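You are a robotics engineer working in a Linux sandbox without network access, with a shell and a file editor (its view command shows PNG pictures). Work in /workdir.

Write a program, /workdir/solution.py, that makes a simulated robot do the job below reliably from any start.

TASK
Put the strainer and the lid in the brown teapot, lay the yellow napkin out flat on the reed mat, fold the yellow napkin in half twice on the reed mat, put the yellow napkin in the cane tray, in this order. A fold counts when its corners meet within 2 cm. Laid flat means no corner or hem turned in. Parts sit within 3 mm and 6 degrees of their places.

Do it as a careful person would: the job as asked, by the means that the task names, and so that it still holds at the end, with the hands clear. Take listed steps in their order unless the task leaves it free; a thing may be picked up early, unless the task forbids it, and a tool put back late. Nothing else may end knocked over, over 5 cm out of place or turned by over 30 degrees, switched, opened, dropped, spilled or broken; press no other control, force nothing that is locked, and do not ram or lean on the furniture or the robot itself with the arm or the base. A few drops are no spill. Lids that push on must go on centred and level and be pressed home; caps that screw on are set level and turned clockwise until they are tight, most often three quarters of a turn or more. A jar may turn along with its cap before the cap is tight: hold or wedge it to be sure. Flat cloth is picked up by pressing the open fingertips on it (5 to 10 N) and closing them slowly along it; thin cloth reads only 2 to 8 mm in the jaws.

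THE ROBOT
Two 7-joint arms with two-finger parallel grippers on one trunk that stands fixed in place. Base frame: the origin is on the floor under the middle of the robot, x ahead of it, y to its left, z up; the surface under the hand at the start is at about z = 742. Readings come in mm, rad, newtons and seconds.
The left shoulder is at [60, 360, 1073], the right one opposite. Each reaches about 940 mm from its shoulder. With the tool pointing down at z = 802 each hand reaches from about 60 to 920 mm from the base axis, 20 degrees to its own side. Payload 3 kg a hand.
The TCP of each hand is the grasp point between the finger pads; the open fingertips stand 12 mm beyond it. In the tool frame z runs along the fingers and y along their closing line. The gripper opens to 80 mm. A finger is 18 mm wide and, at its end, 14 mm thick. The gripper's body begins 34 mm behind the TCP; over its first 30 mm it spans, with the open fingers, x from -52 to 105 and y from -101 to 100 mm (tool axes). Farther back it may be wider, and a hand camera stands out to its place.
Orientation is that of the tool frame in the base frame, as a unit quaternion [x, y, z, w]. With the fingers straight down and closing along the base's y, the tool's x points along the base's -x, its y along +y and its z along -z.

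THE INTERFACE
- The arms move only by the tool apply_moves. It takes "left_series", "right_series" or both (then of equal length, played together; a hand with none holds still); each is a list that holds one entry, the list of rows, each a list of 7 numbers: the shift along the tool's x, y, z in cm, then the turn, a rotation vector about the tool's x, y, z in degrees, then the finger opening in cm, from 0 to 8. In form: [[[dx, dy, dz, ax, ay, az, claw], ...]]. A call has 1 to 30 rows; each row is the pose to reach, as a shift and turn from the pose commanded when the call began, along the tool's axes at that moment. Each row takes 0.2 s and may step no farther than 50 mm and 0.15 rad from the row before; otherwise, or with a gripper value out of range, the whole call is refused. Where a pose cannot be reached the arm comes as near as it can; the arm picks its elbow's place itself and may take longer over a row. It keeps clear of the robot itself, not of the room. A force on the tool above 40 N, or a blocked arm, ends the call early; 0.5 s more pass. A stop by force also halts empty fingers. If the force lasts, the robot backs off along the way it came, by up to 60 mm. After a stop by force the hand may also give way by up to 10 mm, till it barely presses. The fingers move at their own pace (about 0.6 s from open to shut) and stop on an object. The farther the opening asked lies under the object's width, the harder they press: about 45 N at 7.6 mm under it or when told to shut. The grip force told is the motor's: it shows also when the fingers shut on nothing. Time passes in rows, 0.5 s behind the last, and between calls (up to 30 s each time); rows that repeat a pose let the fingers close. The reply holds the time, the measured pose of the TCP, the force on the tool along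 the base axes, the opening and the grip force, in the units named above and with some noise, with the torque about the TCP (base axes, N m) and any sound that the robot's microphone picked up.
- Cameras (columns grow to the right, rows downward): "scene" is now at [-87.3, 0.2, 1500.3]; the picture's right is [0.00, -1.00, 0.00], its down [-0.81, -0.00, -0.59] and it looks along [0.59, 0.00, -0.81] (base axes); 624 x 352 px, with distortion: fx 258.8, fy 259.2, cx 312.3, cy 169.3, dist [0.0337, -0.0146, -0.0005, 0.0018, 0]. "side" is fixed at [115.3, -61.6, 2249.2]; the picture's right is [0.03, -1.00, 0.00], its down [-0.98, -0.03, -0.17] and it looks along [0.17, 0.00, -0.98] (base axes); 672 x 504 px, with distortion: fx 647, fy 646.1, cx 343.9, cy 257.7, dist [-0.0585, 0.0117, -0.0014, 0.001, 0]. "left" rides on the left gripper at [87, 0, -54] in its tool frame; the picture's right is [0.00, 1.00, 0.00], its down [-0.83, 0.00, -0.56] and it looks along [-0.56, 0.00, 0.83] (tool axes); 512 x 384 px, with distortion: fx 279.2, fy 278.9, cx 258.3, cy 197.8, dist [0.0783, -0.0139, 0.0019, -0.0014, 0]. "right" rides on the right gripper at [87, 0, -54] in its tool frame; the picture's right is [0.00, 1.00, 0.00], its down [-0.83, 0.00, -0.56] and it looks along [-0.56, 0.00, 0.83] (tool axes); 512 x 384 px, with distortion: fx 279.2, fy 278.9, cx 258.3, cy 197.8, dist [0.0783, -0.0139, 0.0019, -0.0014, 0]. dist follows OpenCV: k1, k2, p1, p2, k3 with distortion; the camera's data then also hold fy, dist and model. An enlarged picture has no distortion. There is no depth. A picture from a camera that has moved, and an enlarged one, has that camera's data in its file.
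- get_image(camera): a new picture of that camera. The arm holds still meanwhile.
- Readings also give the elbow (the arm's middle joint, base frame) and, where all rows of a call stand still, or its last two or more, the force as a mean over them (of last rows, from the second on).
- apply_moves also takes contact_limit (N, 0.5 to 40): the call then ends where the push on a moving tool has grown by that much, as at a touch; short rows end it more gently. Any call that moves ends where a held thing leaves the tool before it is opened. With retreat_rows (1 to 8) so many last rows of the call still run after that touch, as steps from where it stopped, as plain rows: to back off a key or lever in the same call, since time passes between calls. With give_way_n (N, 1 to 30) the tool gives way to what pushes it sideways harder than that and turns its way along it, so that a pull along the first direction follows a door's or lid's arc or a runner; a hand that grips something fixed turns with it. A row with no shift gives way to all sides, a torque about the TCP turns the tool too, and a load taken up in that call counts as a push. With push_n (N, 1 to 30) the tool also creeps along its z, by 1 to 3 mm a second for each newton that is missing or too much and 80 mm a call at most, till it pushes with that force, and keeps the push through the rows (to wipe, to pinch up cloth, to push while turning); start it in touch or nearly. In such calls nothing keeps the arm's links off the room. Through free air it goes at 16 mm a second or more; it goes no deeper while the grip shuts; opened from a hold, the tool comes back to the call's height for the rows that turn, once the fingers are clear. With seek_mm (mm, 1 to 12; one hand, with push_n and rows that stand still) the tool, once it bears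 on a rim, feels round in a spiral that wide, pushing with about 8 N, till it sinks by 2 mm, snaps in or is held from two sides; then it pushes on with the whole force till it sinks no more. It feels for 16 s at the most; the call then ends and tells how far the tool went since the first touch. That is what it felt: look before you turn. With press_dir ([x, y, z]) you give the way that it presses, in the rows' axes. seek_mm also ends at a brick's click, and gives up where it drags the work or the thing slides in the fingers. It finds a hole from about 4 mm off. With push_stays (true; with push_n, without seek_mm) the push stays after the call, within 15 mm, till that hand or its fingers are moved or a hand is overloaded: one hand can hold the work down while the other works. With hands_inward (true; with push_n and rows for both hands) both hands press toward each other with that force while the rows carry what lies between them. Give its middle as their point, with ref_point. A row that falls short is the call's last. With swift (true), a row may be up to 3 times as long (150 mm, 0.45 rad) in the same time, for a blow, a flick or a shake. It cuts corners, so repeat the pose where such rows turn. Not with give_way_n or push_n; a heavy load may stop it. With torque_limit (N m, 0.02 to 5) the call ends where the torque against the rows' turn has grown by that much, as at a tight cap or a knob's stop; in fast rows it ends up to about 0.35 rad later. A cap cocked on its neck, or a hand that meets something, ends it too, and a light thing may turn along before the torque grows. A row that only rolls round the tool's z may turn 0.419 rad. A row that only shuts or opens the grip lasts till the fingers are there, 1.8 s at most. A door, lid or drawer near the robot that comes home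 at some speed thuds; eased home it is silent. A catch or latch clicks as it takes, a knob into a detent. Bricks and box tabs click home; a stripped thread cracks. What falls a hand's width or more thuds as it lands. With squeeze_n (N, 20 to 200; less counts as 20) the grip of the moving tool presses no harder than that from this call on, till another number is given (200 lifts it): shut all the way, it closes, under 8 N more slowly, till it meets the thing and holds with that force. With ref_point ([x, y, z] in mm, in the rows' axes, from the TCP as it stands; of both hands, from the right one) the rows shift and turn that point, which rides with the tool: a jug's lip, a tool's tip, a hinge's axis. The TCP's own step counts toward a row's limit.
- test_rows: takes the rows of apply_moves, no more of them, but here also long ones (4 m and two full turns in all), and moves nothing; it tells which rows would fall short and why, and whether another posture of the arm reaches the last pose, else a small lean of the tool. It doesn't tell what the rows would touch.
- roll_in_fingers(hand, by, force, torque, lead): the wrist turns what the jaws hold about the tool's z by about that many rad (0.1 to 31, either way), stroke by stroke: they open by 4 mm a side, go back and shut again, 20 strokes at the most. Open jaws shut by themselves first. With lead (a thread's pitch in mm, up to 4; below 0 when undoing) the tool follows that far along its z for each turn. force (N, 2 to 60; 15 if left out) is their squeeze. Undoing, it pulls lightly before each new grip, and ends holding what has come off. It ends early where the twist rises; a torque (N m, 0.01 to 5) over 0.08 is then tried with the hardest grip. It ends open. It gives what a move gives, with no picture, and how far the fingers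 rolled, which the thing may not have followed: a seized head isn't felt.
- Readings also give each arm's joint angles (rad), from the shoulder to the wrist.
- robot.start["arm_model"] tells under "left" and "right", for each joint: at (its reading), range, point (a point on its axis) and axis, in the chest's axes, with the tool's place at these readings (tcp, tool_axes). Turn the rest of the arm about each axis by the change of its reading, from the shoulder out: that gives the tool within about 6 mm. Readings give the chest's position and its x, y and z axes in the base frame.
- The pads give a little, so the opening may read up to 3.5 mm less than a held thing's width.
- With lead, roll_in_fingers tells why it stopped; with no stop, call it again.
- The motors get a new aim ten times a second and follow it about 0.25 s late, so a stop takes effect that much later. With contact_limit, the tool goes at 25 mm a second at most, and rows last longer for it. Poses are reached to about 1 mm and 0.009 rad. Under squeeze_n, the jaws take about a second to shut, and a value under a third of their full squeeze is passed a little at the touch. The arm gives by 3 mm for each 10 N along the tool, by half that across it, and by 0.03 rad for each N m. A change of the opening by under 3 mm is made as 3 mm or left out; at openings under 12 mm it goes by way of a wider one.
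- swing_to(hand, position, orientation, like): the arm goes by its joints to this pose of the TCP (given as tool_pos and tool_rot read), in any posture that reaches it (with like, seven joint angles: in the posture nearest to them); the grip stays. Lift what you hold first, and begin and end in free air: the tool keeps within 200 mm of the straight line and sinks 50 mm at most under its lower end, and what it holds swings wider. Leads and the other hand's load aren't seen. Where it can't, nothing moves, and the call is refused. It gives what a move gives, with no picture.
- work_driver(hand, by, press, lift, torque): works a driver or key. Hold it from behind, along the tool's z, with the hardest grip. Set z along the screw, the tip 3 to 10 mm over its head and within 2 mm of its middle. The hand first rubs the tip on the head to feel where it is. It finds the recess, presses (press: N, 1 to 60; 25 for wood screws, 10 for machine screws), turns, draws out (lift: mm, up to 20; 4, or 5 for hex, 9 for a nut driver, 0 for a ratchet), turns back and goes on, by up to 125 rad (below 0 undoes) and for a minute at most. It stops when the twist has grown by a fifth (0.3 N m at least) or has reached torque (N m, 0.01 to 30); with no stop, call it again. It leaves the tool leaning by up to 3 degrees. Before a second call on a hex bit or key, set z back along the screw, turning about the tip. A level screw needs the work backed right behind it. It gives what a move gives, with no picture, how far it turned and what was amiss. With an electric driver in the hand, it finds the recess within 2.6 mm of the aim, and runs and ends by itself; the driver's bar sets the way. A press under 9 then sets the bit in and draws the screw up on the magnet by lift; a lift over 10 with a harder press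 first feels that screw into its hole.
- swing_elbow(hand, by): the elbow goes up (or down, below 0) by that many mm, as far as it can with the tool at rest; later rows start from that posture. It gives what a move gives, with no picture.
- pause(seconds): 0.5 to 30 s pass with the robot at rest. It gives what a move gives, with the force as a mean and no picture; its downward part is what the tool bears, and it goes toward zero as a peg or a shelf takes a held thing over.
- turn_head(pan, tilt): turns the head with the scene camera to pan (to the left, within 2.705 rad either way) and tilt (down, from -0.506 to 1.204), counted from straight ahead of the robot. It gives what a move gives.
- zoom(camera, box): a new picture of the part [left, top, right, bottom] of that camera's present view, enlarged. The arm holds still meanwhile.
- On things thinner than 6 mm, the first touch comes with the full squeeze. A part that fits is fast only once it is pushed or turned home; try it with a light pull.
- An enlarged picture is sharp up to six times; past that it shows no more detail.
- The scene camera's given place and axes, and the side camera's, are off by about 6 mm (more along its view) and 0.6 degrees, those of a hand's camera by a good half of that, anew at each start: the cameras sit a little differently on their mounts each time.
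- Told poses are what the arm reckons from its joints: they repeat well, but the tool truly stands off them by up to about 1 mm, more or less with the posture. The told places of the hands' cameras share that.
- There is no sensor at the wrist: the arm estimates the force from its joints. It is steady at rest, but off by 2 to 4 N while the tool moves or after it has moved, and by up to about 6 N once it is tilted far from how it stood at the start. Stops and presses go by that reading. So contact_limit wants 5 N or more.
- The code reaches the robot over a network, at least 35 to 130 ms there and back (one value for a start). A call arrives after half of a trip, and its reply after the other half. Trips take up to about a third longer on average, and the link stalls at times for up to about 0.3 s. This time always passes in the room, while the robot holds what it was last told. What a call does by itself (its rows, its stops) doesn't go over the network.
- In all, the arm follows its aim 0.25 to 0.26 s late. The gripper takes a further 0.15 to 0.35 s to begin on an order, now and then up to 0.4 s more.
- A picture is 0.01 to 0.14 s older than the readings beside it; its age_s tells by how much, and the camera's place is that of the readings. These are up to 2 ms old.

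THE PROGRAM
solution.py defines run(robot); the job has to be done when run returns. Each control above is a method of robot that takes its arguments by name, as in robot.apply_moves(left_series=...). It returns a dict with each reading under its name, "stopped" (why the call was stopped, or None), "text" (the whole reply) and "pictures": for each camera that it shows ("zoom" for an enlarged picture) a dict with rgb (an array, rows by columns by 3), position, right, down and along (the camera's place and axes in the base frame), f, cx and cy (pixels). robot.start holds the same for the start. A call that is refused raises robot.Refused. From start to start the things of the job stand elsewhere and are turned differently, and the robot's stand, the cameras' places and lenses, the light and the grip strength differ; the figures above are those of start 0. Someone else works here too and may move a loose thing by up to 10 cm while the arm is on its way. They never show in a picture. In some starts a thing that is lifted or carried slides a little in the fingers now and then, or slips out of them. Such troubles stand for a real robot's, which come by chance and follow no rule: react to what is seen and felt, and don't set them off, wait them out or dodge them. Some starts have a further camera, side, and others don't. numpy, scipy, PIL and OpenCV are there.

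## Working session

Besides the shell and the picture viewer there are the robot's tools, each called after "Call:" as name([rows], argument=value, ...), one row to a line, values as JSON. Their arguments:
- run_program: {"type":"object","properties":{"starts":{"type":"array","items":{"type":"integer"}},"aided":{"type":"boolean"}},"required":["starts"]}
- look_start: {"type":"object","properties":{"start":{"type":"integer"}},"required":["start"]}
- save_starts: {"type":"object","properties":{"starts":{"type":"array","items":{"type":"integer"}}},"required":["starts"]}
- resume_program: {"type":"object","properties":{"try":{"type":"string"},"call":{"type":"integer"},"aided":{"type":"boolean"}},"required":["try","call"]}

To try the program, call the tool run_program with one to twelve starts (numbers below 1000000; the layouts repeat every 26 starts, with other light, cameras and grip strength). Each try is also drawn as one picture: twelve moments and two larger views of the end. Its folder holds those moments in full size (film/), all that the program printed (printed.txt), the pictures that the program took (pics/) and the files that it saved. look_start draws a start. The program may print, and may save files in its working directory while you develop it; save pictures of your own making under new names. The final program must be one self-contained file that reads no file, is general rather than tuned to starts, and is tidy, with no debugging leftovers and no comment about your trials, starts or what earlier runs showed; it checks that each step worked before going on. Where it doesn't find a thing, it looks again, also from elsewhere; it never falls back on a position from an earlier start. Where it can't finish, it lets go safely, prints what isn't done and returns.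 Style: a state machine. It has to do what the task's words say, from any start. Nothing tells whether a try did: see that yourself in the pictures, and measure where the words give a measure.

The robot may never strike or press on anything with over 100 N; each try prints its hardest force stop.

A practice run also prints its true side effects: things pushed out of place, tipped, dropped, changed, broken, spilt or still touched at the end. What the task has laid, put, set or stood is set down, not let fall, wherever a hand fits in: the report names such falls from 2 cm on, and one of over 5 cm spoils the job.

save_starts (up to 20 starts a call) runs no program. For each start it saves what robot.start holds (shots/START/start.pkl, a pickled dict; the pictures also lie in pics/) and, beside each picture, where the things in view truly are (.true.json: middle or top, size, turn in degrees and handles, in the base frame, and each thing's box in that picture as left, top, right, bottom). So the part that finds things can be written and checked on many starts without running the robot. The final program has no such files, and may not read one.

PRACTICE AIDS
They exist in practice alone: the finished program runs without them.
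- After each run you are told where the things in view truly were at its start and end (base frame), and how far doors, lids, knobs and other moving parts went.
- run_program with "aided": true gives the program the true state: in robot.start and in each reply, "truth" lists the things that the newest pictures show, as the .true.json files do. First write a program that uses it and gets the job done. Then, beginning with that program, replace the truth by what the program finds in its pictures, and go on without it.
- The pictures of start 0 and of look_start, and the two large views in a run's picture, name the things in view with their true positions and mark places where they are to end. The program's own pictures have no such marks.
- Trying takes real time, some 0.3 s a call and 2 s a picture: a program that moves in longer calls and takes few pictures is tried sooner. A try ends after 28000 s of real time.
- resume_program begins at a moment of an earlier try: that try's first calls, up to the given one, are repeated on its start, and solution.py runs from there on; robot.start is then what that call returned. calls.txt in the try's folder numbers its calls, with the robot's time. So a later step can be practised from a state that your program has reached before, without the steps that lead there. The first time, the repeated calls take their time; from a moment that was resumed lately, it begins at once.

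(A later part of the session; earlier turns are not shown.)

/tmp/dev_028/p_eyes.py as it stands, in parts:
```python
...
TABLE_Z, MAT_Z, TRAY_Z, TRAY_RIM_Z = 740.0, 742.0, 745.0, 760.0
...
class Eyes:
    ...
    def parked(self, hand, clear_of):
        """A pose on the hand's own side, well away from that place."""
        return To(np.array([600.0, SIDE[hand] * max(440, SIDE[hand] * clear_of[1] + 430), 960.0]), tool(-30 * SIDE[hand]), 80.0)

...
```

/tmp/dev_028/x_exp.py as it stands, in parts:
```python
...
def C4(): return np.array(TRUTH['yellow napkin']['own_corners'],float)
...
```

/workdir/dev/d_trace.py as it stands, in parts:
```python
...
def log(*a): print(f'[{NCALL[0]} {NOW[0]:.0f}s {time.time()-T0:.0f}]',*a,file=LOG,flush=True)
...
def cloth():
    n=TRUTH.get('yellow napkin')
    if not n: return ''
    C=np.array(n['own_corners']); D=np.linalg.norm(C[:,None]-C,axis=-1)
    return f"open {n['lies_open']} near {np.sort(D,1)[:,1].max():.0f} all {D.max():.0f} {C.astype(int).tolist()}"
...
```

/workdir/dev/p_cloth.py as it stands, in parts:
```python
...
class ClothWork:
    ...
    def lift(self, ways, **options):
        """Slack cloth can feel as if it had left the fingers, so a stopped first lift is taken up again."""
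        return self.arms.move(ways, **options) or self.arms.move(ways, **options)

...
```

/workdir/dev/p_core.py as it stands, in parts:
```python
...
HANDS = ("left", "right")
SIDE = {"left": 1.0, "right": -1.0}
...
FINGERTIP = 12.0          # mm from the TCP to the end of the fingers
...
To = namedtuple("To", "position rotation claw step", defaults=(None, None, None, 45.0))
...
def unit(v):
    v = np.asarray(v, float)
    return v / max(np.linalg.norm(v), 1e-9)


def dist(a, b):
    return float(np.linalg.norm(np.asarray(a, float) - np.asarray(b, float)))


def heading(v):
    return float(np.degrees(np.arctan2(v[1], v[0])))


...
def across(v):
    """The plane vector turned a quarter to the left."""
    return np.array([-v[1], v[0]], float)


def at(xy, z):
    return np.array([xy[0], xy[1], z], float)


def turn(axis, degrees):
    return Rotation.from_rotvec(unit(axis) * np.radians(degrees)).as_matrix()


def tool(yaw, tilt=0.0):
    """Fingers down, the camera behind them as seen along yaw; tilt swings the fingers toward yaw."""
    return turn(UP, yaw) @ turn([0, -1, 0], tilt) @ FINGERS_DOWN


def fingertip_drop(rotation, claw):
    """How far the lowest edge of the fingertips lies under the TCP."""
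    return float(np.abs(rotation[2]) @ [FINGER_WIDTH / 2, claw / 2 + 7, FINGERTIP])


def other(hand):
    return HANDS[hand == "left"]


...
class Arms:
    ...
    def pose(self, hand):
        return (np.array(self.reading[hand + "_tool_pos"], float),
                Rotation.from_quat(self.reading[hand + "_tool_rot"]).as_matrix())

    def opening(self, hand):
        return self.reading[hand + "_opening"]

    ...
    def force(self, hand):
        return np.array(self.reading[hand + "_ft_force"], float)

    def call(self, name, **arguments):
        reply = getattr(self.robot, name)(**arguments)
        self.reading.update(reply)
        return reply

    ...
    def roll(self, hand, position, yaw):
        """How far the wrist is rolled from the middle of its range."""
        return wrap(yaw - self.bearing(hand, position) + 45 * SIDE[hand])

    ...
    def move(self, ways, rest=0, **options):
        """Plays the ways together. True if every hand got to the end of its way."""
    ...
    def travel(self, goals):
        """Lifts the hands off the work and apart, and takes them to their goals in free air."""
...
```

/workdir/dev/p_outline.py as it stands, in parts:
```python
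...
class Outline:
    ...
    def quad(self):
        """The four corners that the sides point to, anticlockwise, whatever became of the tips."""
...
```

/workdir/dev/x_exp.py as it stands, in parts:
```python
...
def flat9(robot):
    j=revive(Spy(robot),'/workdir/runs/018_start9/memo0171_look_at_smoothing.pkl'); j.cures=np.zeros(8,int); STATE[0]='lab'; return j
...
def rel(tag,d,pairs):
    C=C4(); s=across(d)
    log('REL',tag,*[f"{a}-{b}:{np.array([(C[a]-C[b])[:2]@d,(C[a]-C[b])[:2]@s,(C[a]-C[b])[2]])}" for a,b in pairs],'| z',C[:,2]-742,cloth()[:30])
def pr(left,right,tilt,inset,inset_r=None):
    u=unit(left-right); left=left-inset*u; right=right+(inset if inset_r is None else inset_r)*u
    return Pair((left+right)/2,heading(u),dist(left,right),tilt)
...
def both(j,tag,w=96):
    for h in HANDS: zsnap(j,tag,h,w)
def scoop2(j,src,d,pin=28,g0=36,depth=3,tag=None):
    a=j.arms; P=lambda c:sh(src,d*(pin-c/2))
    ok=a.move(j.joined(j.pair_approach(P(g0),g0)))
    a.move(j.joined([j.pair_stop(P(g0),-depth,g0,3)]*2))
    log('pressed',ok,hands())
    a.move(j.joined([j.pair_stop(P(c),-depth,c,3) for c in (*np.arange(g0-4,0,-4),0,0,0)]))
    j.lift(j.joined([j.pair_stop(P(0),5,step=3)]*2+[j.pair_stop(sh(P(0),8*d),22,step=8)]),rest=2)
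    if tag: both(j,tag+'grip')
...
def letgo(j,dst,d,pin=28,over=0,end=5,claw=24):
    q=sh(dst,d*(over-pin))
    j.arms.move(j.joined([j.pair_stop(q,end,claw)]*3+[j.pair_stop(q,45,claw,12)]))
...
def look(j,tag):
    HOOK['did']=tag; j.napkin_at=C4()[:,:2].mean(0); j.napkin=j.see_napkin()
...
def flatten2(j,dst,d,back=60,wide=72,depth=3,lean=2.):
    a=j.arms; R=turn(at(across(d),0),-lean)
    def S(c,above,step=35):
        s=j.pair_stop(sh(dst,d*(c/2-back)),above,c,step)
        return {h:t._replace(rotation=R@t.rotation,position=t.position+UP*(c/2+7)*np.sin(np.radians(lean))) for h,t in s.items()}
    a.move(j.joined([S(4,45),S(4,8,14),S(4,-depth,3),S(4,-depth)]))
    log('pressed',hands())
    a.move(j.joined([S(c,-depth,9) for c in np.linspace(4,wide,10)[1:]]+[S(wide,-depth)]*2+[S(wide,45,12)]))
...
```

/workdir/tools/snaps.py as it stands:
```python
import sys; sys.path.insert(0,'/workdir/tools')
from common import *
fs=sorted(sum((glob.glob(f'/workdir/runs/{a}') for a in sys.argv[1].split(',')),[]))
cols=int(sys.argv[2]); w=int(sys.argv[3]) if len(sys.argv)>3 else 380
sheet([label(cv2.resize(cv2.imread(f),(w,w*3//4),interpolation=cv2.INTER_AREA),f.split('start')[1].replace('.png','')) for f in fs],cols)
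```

View /tmp/m.png

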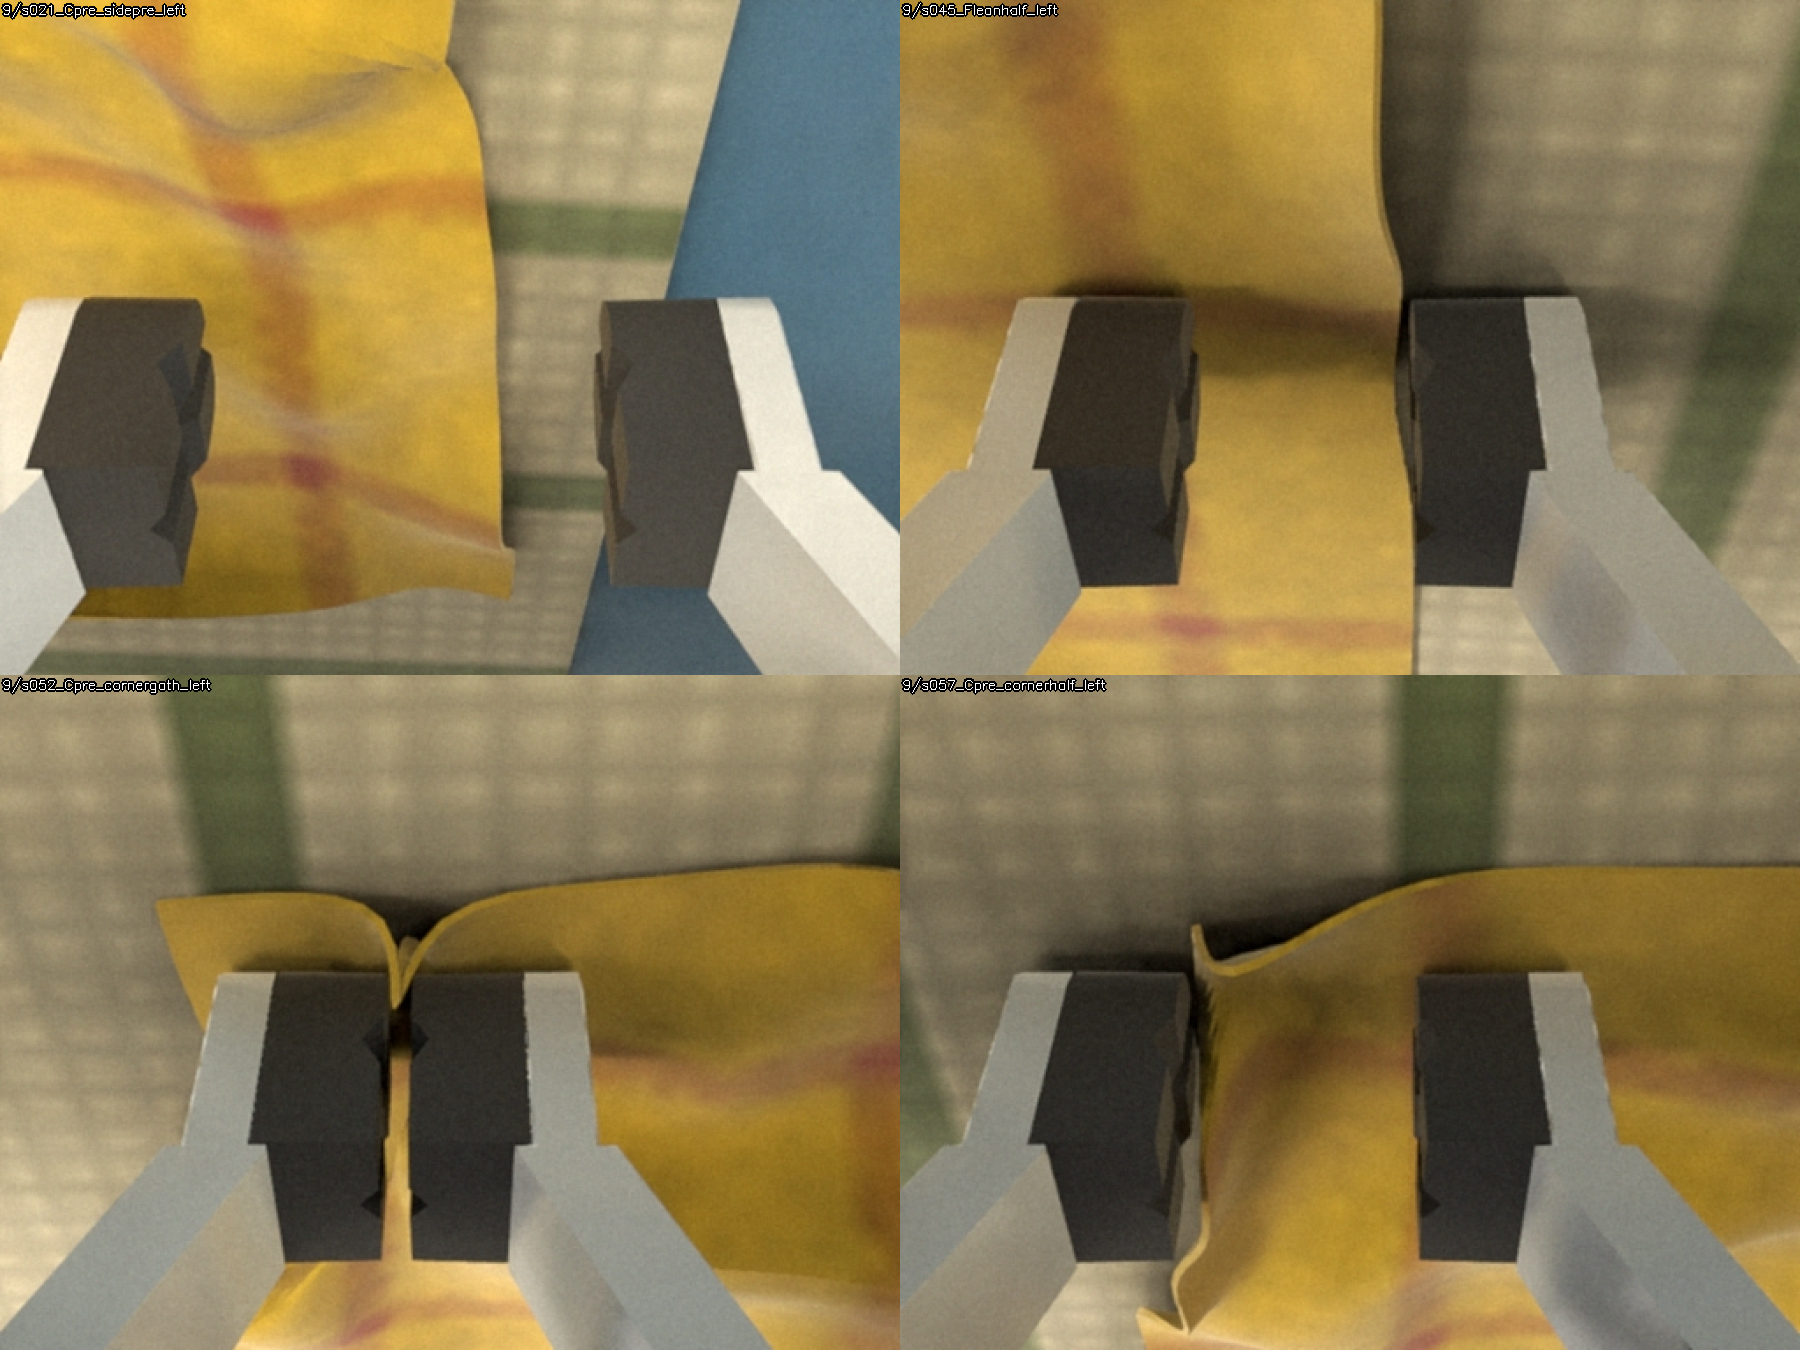

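```bash
cd /workdir; cat >> dev/x_lab.py <<'E'
def one(j,h,hem,d,c,pin,above,step=3,lean=0.,yaw=None):
    yaw=min((heading(d)+90,heading(d)-90),key=lambda y:abs(j.arms.roll(h,hem,y))) if yaw is None else yaw
    R=turn(at(across(d),0),-lean)@tool(yaw); spot=hem+d*(pin-c/2)
    return To(at(spot-FINGERTIP*R[:2,2],MAT_Z+above+fingertip_drop(R,c)),R,float(c),step)
def zs(j,tag,h,w=110):
    r=j.arms.call('zoom',camera=h,box=[256-w,max(384-int(1.5*w),0),256+w,384]); cv2.imwrite(f's{NCALL[0]:03d}_{tag}_{h}.png',r['pictures']['zoom']['rgb'][:,:,::-1])
    log('SNAP',tag,j.arms.pose(h)[0],j.arms.force(h),'o',j.arms.opening(h),cloth())
def fold1h(j,h,src,dst,pairs,pin=28,lean=4.,end=6,tag='g'):
    a=j.arms; d=unit(dst-src); yaw=min((heading(d)+90,heading(d)-90),key=lambda y:max(abs(a.roll(h,src,y)),abs(a.roll(h,dst,y))))
    S=lambda c,above,step=3,pin=pin,lean=lean:one(j,h,src,d,c,pin,above,step,lean,yaw)
    c0=pin+8; L=dist(src,dst); R=L/2-pin
    a.travel({h:S(c0,130,45),other(h):j.eyes.parked(other(h),min(src,dst,key=lambda p:SIDE[h]*p[1]))})
    a.move({h:[S(c0,30,40),S(c0,6,14),S(c0,-3),S(c0,-3)]})
    a.move({h:[S(c,-3) for c in (*np.arange(c0-4,0,-4),0,0,0)]})
    j.lift({h:[S(0,5),S(0,22,8,pin+8,0)]},rest=1); zs(j,tag+'grip',h,200); rel('grip',d,pairs)
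    arc=[S(0,z*R,22,pin+s*R,0) for s,z in ((.3,.45),(.65,.8),(1,.97),(1.35,.8),(1.65,.55),(1.9,.22))]
    a.move({h:arc[:2]},rest=1); zs(j,tag+'mid',h,255)
    a.move({h:arc[2:5]},rest=1); zs(j,tag+'late',h,255); rel('late',d,pairs)
    a.move({h:arc[5:]+[S(0,end+6,10,L-pin,0),S(0,end,4,L-pin,0)]},rest=1); zs(j,tag+'end',h,255); rel('end',d,pairs)
    a.move({h:[S(14,end,3,L-pin+7,0)]*3+[S(14,35,12,L-pin+7,0)]},rest=1); zs(j,tag+'open',h,255); rel('open',d,pairs)
    I=lambda c,above,step:S(c,above,step,L-pin-27+c,-2.)
    a.move({h:[I(4,35,20),I(4,10,14),I(4,0,3),I(4,0,3)]+[I(c,0,9) for c in np.linspace(4,62,9)[1:]]+[I(62,0,3)]*2+[I(62,45,12)]},rest=1); zs(j,tag+'iron',h,255); rel('iron',d,pairs)
E
cp dev/x_lab.py dev/x_exp.py; cat >> dev/x_exp.py <<'E'
def run(robot):
    j=flat9(robot); a=j.arms
    try:
        C=C4()[:,:2]; nr,fr,fl,nl=0,1,2,3
        a.travel({h:j.eyes.parked(h,(0,0)) for h in HANDS})
        src,dst=pr(C[nl],C[nr],10,62),pr(C[fl],C[fr],10,62); d=unit(dst.middle-src.middle); pairs=[(nl,fl),(nr,fr)]
        scoop2(j,src,d); rel('grip',d,pairs); both(j,'f1grip',200)
        arc(j,src,dst,d,end=4); rel('end',d,pairs); both(j,'f1end',255)
        letgo(j,dst,d,end=4,claw=14); rel('open',d,pairs); both(j,'f1open',255)
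        flatten2(j,dst,d,back=55,wide=62,depth=1.5); both(j,'f1flat',255); rel('flat',d,pairs)
        look(j,'fold1')
        C=C4()[:,:2]; Q=j.napkin.quad(); far=sorted(Q,key=lambda p:-min(dist(p,c) for c in C))[:2]
        hemA,hemB=(C[fl],C[fr]); crA,crB=sorted(far,key=lambda p:dist(p,hemA))
        pairs=[(nl,fl),(nr,fr),(fl,fr),(nl,fr)]
        fold1h(j,'left',hemA+62*unit(crA-hemA),hemB+62*unit(crB-hemB),pairs)
        look(j,'fold2')
    except Exception: log(traceback.format_exc())
E
tools/mk.sh 9999 x_exp.py
```

```text
1730 ../solution.py
```

Call:
resume_program(try="018_start9", call=171, aided=true)

```text
start 9: the program ran to its end; ended at 398 s after 37 calls; force stops 1, the hardest at 40 N; side effects: none; picture: runs/036_start9/film.png
truly, at the start (base frame, mm): teapot strainer middle [791.0, 246.0, 768.0], turned -126.0 degrees; brown teapot lid middle [676.0, 387.0, 756.0], turned 84.0 degrees; yellow napkin middle [511.0, 308.0, 761.0], its own corners [[429.0, 308.0, 741.0], [483.0, 249.0, 741.0], [607.0, 260.0, 757.0], [477.0, 340.0, 777.0]], 23% lying open; reed mat top [565.0, -70.0, 742.0], turned 0.0 degrees; tea tray top [547.0, -420.0, 745.0], turned -90.0 degrees
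truly, at the end (base frame, mm): teapot strainer middle [670.0, -423.0, 808.0], turned -125.0 degrees; brown teapot lid middle [669.0, -424.0, 846.0], turned 84.0 degrees; yellow napkin middle [653.0, -112.0, 747.0], its own corners [[733.0, -203.0, 749.0], [714.0, -199.0, 743.0], [751.0, -38.0, 743.0], [666.0, -148.0, 745.0]], 34% lying open; reed mat top [565.0, -70.0, 742.0], turned 0.0 degrees; tea tray top [547.0, -420.0, 745.0], turned -90.0 degrees; brown teapot middle [670.0, -420.0, 785.0], turned -90.0 degrees
```

```bash
cd /workdir; grep -E "REL|NAPKIN|Trace|Error|STOP|move " runs/036_start9/log.txt | cut -c1-200; python3 tools/snaps.py '036*/s0*.png' 4 480
```

```text
[6 349s 51] REL grip 3-2:[-266.7  -31.3    5. ] 0-1:[-277.3    4.5   25. ] | z [29.  4.  5. 10.] open 0.84 near 278 all 399 [[4
[9 355s 76] REL end 3-2:[-60.6 -22.   -2. ] 0-1:[-11.4  -5.3  10. ] | z [11.  1.  4.  2.] open 0.44 near 65 all 282 [[70
[12 358s 89] REL open 3-2:[-57.7 -23.2  17. ] 0-1:[17.  -1.1  9. ] | z [10.  1.  4. 21.] open 0.47 near 64 all 279 [[72
[18 364s 119] REL flat 3-2:[ 19.5 -23.4   7. ] 0-1:[18.8 -4.3  5. ] | z [ 6.  1.  4. 11.] open 0.49 near 31 all 285 [[73
[20 369s 126] NAPKIN after fold1 area 51 box [165.8 303.9] flaws  open 0.49 near 31 all 285 [[730, -147, 748], [711, -144, 743], [709, 137, 746], [730, 115, 753]] 
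[22 373s 133]    STOP stopped in row 9 (left hand): the force on the tool passed its limit at 40 N (the readings [36.0, 79.9]
[22 373s 133]    move False {'left': (0.0, 0.0)}
[25 378s 156] REL grip 3-2:[17.2 18.9 13. ] 0-1:[ 2.2 19.   5. ] 2-1:[-280.    -4.7    5. ] 3-1:[-262.9   14.1   18. ] | z [ 6.  1.  6. 19.] open 0.48 near 29 all 283 [[73
[29 383s 173] REL late 3-2:[139.3 -81.1  10. ] 0-1:[ 2.2 19.   5. ] 2-1:[-194.7   34.6    0. ] 3-1:[-55.4 -46.6  10. ] | z [ 6.  1.  1. 11.] open 0.36 near 162 all 198 [[7
[31 386s 184] REL end 3-2:[108.3 -88.9   1. ] 0-1:[ 5.1 18.   6. ] 2-1:[-162.6   45.3    0. ] 3-1:[-54.4 -43.6   1. ] | z [7. 1. 1. 2.] open 0.33 near 140 all 170 [[7
[33 388s 194] REL open 3-2:[107.3 -89.9   4. ] 0-1:[ 5.2 19.   6. ] 2-1:[-161.6   46.3    0. ] 3-1:[-54.4 -43.6   4. ] | z [7. 1. 1. 5.] open 0.34 near 140 all 169 [[7
[35 394s 210] REL iron 3-2:[109.3 -85.9   2. ] 0-1:[ 4.2 19.   6. ] 2-1:[-160.7   38.3    0. ] 3-1:[-51.4 -47.6   2. ] | z [7. 1. 1. 3.] open 0.34 near 139 all 166 [[7
[37 398s 215] NAPKIN after fold2 area 35 box [186.7 209.7] flaws  open 0.34 near 139 all 166 [[733, -203, 749], [714, -199, 743], [751, -38, 743], [666, -148, 745]] 
```

View /tmp/m.png

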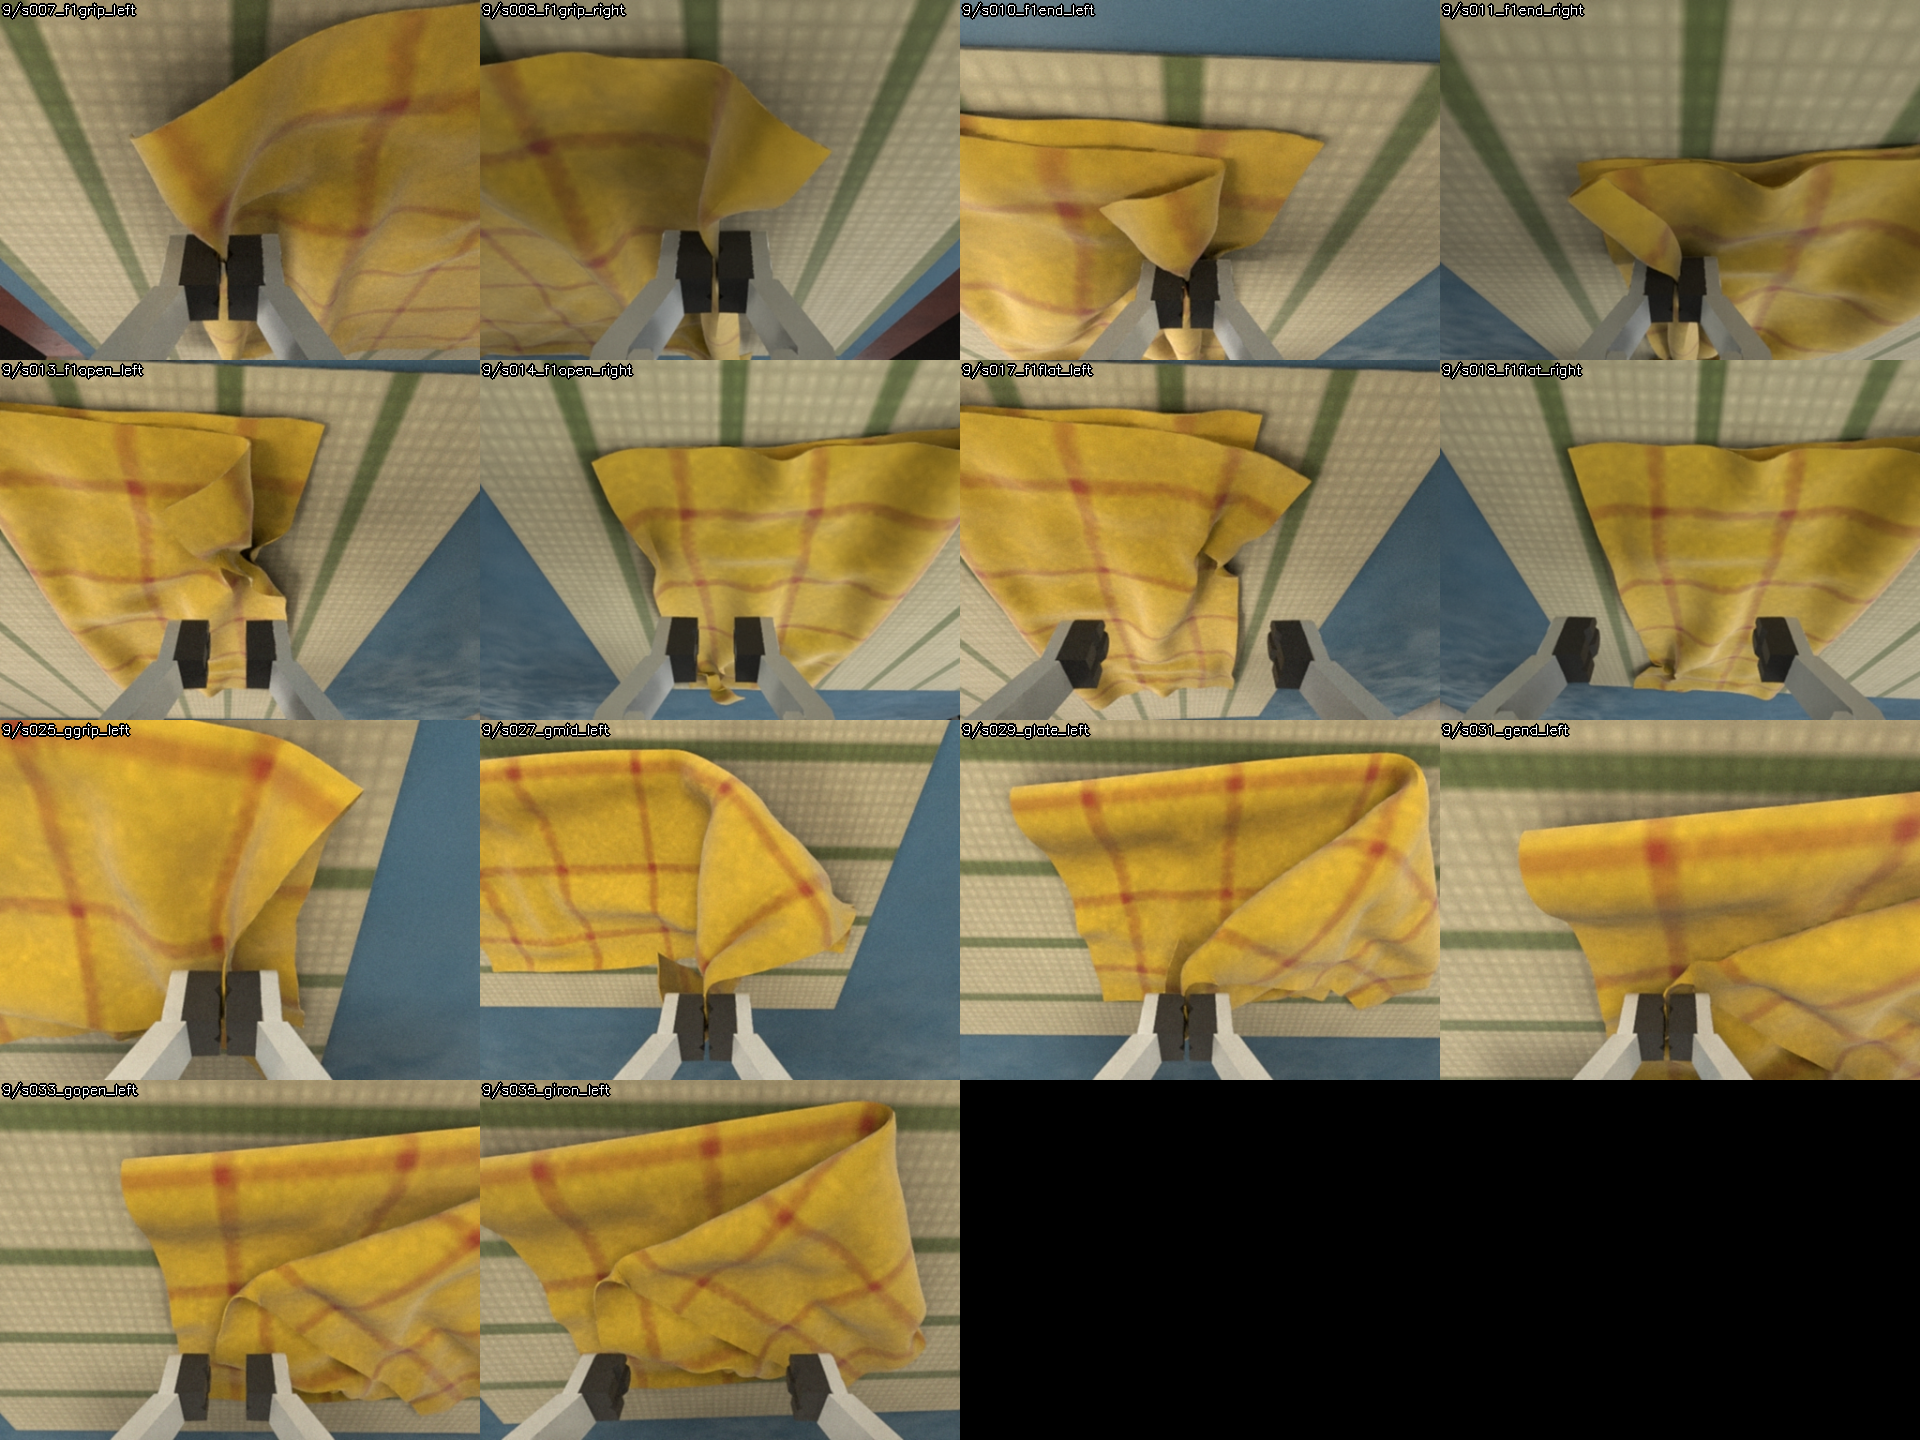

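```bash
cd /workdir; ls; wc -l dev/p_*.py; cat tools/mk.sh; cat dev/p_head.py dev/p_core.py
```

```text
__pycache__
dev
dev_old
pics
runs
shots
solution.py
start0
tools
  365 dev/p_cloth.py
  293 dev/p_core.py
  169 dev/p_eyes.py
  169 dev/p_fold.py
    4 dev/p_head.py
   61 dev/p_job.py
  183 dev/p_outline.py
  115 dev/p_shapes.py
  175 dev/p_teapot.py
 1534 total
#!/bin/bash
# mk.sh            clean build;   mk.sh LIMIT [extra.py]   development build
cd /workdir/dev; cat p_head.py p_core.py p_shapes.py p_outline.py p_eyes.py p_teapot.py p_cloth.py p_fold.py p_job.py > ../solution.py
if [ -n "$1" ]; then cat d_trace.py >> ../solution.py; echo "LIMIT=$1" >> ../solution.py; fi
if [ -n "$2" ]; then cat $2 >> ../solution.py; fi
python3 -m py_compile ../solution.py && wc -l ../solution.py
"""Puts the strainer and the lid in the teapot, lays the napkin out flat, folds it twice and stows it in the tray.

Lengths are in mm and angles in degrees, in the robot's base frame. Job at the end of the file is the state machine.
"""
import copy
from collections import Counter, namedtuple
from itertools import product

import cv2
import numpy as np
from scipy.ndimage import gaussian_filter1d, maximum_filter1d, median_filter
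from scipy.optimize import least_squares
from scipy.spatial.transform import Rotation

HANDS = ("left", "right")
SIDE = {"left": 1.0, "right": -1.0}
UP = np.array([0.0, 0.0, 1.0])
FINGERS_DOWN = np.diag([-1.0, 1.0, -1.0])
FINGERTIP = 12.0          # mm from the TCP to the end of the fingers
FINGER_WIDTH = 18.0
WRIST_BACK, WRIST_SIDE = 207.0, 88.0
ARM_SPAN = 702.0          # shoulder to wrist, a little short of the stretched arm
SAFE_HEIGHT = 890.0       # the fingers pass over everything on the table

# A stop on a hand's way. None keeps a value; step is the length of a row in mm.
To = namedtuple("To", "position rotation claw step", defaults=(None, None, None, 45.0))


# ---------------------------------------------------------------- geometry

def unit(v):
    v = np.asarray(v, float)
    return v / max(np.linalg.norm(v), 1e-9)


def dist(a, b):
    return float(np.linalg.norm(np.asarray(a, float) - np.asarray(b, float)))


def heading(v):
    return float(np.degrees(np.arctan2(v[1], v[0])))


def along(degrees):
    return np.array([np.cos(np.radians(degrees)), np.sin(np.radians(degrees))])


def wrap(degrees):
    return (degrees + 180.0) % 360.0 - 180.0


def across(v):
    """The plane vector turned a quarter to the left."""
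    return np.array([-v[1], v[0]], float)


def at(xy, z):
    return np.array([xy[0], xy[1], z], float)


def turn(axis, degrees):
    return Rotation.from_rotvec(unit(axis) * np.radians(degrees)).as_matrix()


def tool(yaw, tilt=0.0):
    """Fingers down, the camera behind them as seen along yaw; tilt swings the fingers toward yaw."""
    return turn(UP, yaw) @ turn([0, -1, 0], tilt) @ FINGERS_DOWN


def fingertip_drop(rotation, claw):
    """How far the lowest edge of the fingertips lies under the TCP."""
    return float(np.abs(rotation[2]) @ [FINGER_WIDTH / 2, claw / 2 + 7, FINGERTIP])


def other(hand):
    return HANDS[hand == "left"]


def yaw_of(rotation):
    q = Rotation.from_matrix(rotation @ FINGERS_DOWN).as_quat()
    return wrap(2 * np.degrees(np.arctan2(q[2], q[3])))


# ---------------------------------------------------------------- arms

class Arms:
    """Moves the two hands through poses given in the base frame."""

    def __init__(self, robot):
        self.robot = robot
        self.reading = dict(robot.start)
        self.aim = {h: self.pose(h) for h in HANDS}
        self.claw = {h: min(self.opening(h), 80.0) if self.grip(h) < 3 else 0.0 for h in HANDS}
        chest = np.array(robot.start["chest position"])
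        self.shoulder = {h: chest + robot.start["arm_model"][h]["point"][0] for h in HANDS}

    def pose(self, hand):
        return (np.array(self.reading[hand + "_tool_pos"], float),
                Rotation.from_quat(self.reading[hand + "_tool_rot"]).as_matrix())

    def opening(self, hand):
        return self.reading[hand + "_opening"]

    def grip(self, hand):
        return self.reading[hand + "_grasp_force"]

    def force(self, hand):
        return np.array(self.reading[hand + "_ft_force"], float)

    def call(self, name, **arguments):
        reply = getattr(self.robot, name)(**arguments)
        self.reading.update(reply)
        return reply

    def bearing(self, hand, point):
        return heading(np.asarray(point)[:2] - self.shoulder[hand][:2])

    def spare(self, hand, position, rotation):
        """How many mm of reach the arm has left at this pose."""
        axis = rotation[:, 2]
        d = position - WRIST_BACK * axis - self.shoulder[hand]
        lengthwise = d @ axis
        return ARM_SPAN - np.hypot(lengthwise, np.linalg.norm(d - lengthwise * axis) - WRIST_SIDE)

    def leaned(self, hand, position, rotation, stretch=0.0):
        """The rotation, with the fingers swung outward as far as it takes to reach the position."""
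        hinge = at(-across(along(self.bearing(hand, position))), 0)
        options = [turn(hinge, a) @ rotation for a in range(0, 61, 3)]
        spare = [self.spare(hand, position, r) + stretch for r in options]
        return next((r for r, s in zip(options, spare) if s >= 0), options[int(np.argmax(spare))])

    def roll(self, hand, position, yaw):
        """How far the wrist is rolled from the middle of its range."""
        return wrap(yaw - self.bearing(hand, position) + 45 * SIDE[hand])

    def rows(self, hand, poses):
        p0, r0 = self.aim[hand]
        return [[float(v) for v in (*(r0.T @ (p - p0) / 10),
                                    *Rotation.from_matrix(r0.T @ r).as_rotvec(degrees=True), claw / 10)]
                for p, r, claw in poses]

    def unwound(self, hand, position, rotation):
        """A pose as six numbers that blend without taking the wrist through its end stop."""
        yaw = yaw_of(rotation)
        lean = Rotation.from_matrix(turn(UP, -yaw) @ rotation @ FINGERS_DOWN).as_rotvec(degrees=True)
        yaw = self.roll(hand, position, yaw) + self.bearing(hand, position) - 45 * SIDE[hand]
        return np.r_[position, yaw, lean[:2]]

    def trace(self, ways):
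        """Cuts the ways of the hands into rows of equal number."""
        now = {h: To(*self.aim[h], self.claw[h]) for h in ways}
        poses = {h: [] for h in ways}
        for k in range(max(map(len, ways.values()))):
            ends, count = {}, 1
            for h, way in ways.items():
                goal = To(*(old if new is None else new for old, new in zip(now[h], way[min(k, len(way) - 1)])))
                ends[h] = self.unwound(h, *now[h][:2]), self.unwound(h, *goal[:2])
                change = ends[h][1] - ends[h][0]
                count = max(count, int(np.ceil(np.linalg.norm(change[:3]) / goal.step)),
                            int(np.ceil((abs(change[3]) + np.linalg.norm(change[4:])) / 8.4)))
                now[h] = goal
            for h in ways:
                for v in np.linspace(*ends[h], count + 1)[1:]:
                    lean = Rotation.from_rotvec([v[4], v[5], 0], degrees=True).as_matrix()
                    poses[h].append((v[:3], turn(UP, v[3]) @ lean @ FINGERS_DOWN, now[h].claw))
        return poses

    def move(self, ways, rest=0, **options):
        """Plays the ways together. True if every hand got to the end of its way."""
        poses = {h: p + p[-1:] * rest for h, p in self.trace(ways).items()}
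        for first in range(0, len(next(iter(poses.values()))), 30):
            part = {h: p[first:first + 30] for h, p in poses.items()}
            reply = self.call("apply_moves", **{h + "_series": [self.rows(h, p)] for h, p in part.items()}, **options)
            arrived = not reply["stopped"]
            for h, p in part.items():
                position, rotation, self.claw[h] = p[-1]
                off = dist(self.pose(h)[0], position) > 12 or \
                    Rotation.from_matrix(rotation.T @ self.pose(h)[1]).magnitude() > 0.06
                self.aim[h] = self.pose(h) if reply["stopped"] or off else (position, rotation)
                arrived &= not off
            if not arrived:
                return False
        return True

    def clear(self, ways):
        """True if the hands can go these ways without falling short."""
        series = {}
        for h, poses in self.trace(ways).items():
            picked = np.linspace(len(poses) - 1, 0, min(len(poses), 30)).round().astype(int)[::-1]
            series[h + "_series"] = [self.rows(h, [poses[k] for k in picked])]
        try:
            return not any("fall short" in key for key in self.robot.test_rows(**series))
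        except self.robot.Refused:
            return False

    def swing(self, hand, position, rotation, **options):
        try:
            self.call("swing_to", hand=hand, position=position.tolist(),
                      orientation=Rotation.from_matrix(rotation).as_quat().tolist(), **options)
        except self.robot.Refused:
            return False
        self.aim[hand] = self.pose(hand)
        return True

    def unwind(self, hand):
        """Brings a twisted upper arm back into the plane of the arm, with the tool left where it is."""
        joints = [float(j) for j in self.reading[hand + "_joint angles"]]
        if abs(joints[2]) > 0.55 and self.aim[hand][0][2] > SAFE_HEIGHT + 30:
            joints[0] = -SIDE[hand] * float(np.radians(self.bearing(hand, self.aim[hand][0])))
            joints[2] = joints[4] = 0.0
            self.swing(hand, *self.aim[hand], like=joints)

    def travel(self, goals):
        """Lifts the hands off the work and apart, and takes them to their goals in free air."""
        gap = (self.aim["left"][0] - self.aim["right"][0])[:2]
        apart = at(unit(gap), 0) * max(340 - np.linalg.norm(gap), 0) / 2
        goals = {h: goal._replace(rotation=self.aim[h][1]) if goal.rotation is None else goal for h, goal in goals.items()}
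        ways = {h: [To(self.raised(h, 790), step=30), To(self.raised(h, SAFE_HEIGHT) + SIDE[h] * apart), goal]
                for h, goal in goals.items()}
        arrived = self.move(ways, rest=1)
        for hand in sorted(goals, key=lambda h: -SIDE[h] * goals[h].position[1]):
            self.unwind(hand)
            if not (arrived or self.move({hand: [To(self.raised(hand, SAFE_HEIGHT + 50)), goals[hand]]}, rest=1)):
                self.swing(hand, *goals[hand][:2])
        return all(dist(self.aim[h][0], goal.position) < 10 for h, goal in goals.items())

    def settle(self, hand):
        """Takes up what the hand is off its aim."""
        self.move({hand: [To(2 * self.aim[hand][0] - self.pose(hand)[0])]})

    def shifted(self, hand, by):
        return self.aim[hand][0] + np.asarray(by, float)

    def raised(self, hand, z):
        """Straight above the hand, no lower than z."""
        return at(self.aim[hand][0], max(self.aim[hand][0][2], z))


# ---------------------------------------------------------------- cameras

class View:
    """A picture with its camera."""

    def __init__(self, picture, gain=1.0):
        self.rgb = np.ascontiguousarray(picture["rgb"] * gain, np.float32)
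        self.position = np.array(picture["position"], float)
        self.axes = np.array([picture[k] for k in ("right", "down", "along")], float)
        self.focal = np.array([picture["f"], picture.get("fy", picture["f"])], float)
        self.centre = np.array([picture["cx"], picture["cy"]], float)
        self.distortion = np.array(picture.get("dist", np.zeros(5)), float)
        self.size = np.array(self.rgb.shape[1::-1], float)

    def remounted(self, error):
        """The same view from a camera that is shifted (mm) and turned (degrees) along its own axes."""
        view = copy.copy(self)
        view.position = self.position + error[:3] @ self.axes
        view.axes = Rotation.from_rotvec(error[3:], degrees=True).as_matrix() @ self.axes
        return view

    def pixels(self, points):
        local = (np.asarray(points, float) - self.position) @ self.axes.T
        depth = np.maximum(local[..., 2], 1e-3)
        x, y = np.clip(local[..., 0] / depth, -2, 2), np.clip(local[..., 1] / depth, -2, 2)
        k1, k2, p1, p2, k3 = self.distortion
        r = np.minimum(x * x + y * y, 3.0)
        gain = 1 + r * (k1 + r * (k2 + r * k3))
        return np.stack([x * gain + 2 * p1 * x * y + p2 * (r + 2 * x * x),
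                         y * gain + 2 * p2 * x * y + p1 * (r + 2 * y * y)], -1) * self.focal + self.centre

    def rays(self, pixels):
        flat = (np.asarray(pixels, float).reshape(-1, 2) - self.centre) / self.focal
        flat = cv2.undistortPoints(flat[:, None], np.eye(3), self.distortion)[:, 0]
        return np.c_[flat, np.ones(len(flat))] @ self.axes

    def on_plane(self, pixels, z):
        rays = self.rays(pixels)
        return self.position[:2] + rays[:, :2] * ((z - self.position[2]) / rays[:, 2])[:, None]


class Plan:
    """A view drawn onto a level plane: rows run along the base's x, columns along its y."""

    def __init__(self, view, middle, half, z, scale=1.0):
        self.origin = np.asarray(middle, float)[:2] - half
        self.scale = scale
        count = np.ceil(2 * np.broadcast_to(half, 2) / scale).astype(int)
        grid = np.stack(np.meshgrid(np.arange(count[0]), np.arange(count[1]), indexing="ij"), -1)
        self.grid = self.origin + grid * scale
        uv = view.pixels(np.dstack([self.grid, np.full(count, z)])).astype(np.float32)
        self.seen = ((uv > 1) & (uv < view.size - 2)).all(-1)
        self.rgb = cv2.remap(view.rgb, uv[..., 0], uv[..., 1], cv2.INTER_LINEAR)

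    def points(self, pixels):
        return self.origin + np.asarray(pixels, float)[..., ::-1] * self.scale

    def pixels(self, points):
        return ((np.asarray(points, float)[..., :2] - self.origin) / self.scale)[..., ::-1]
```

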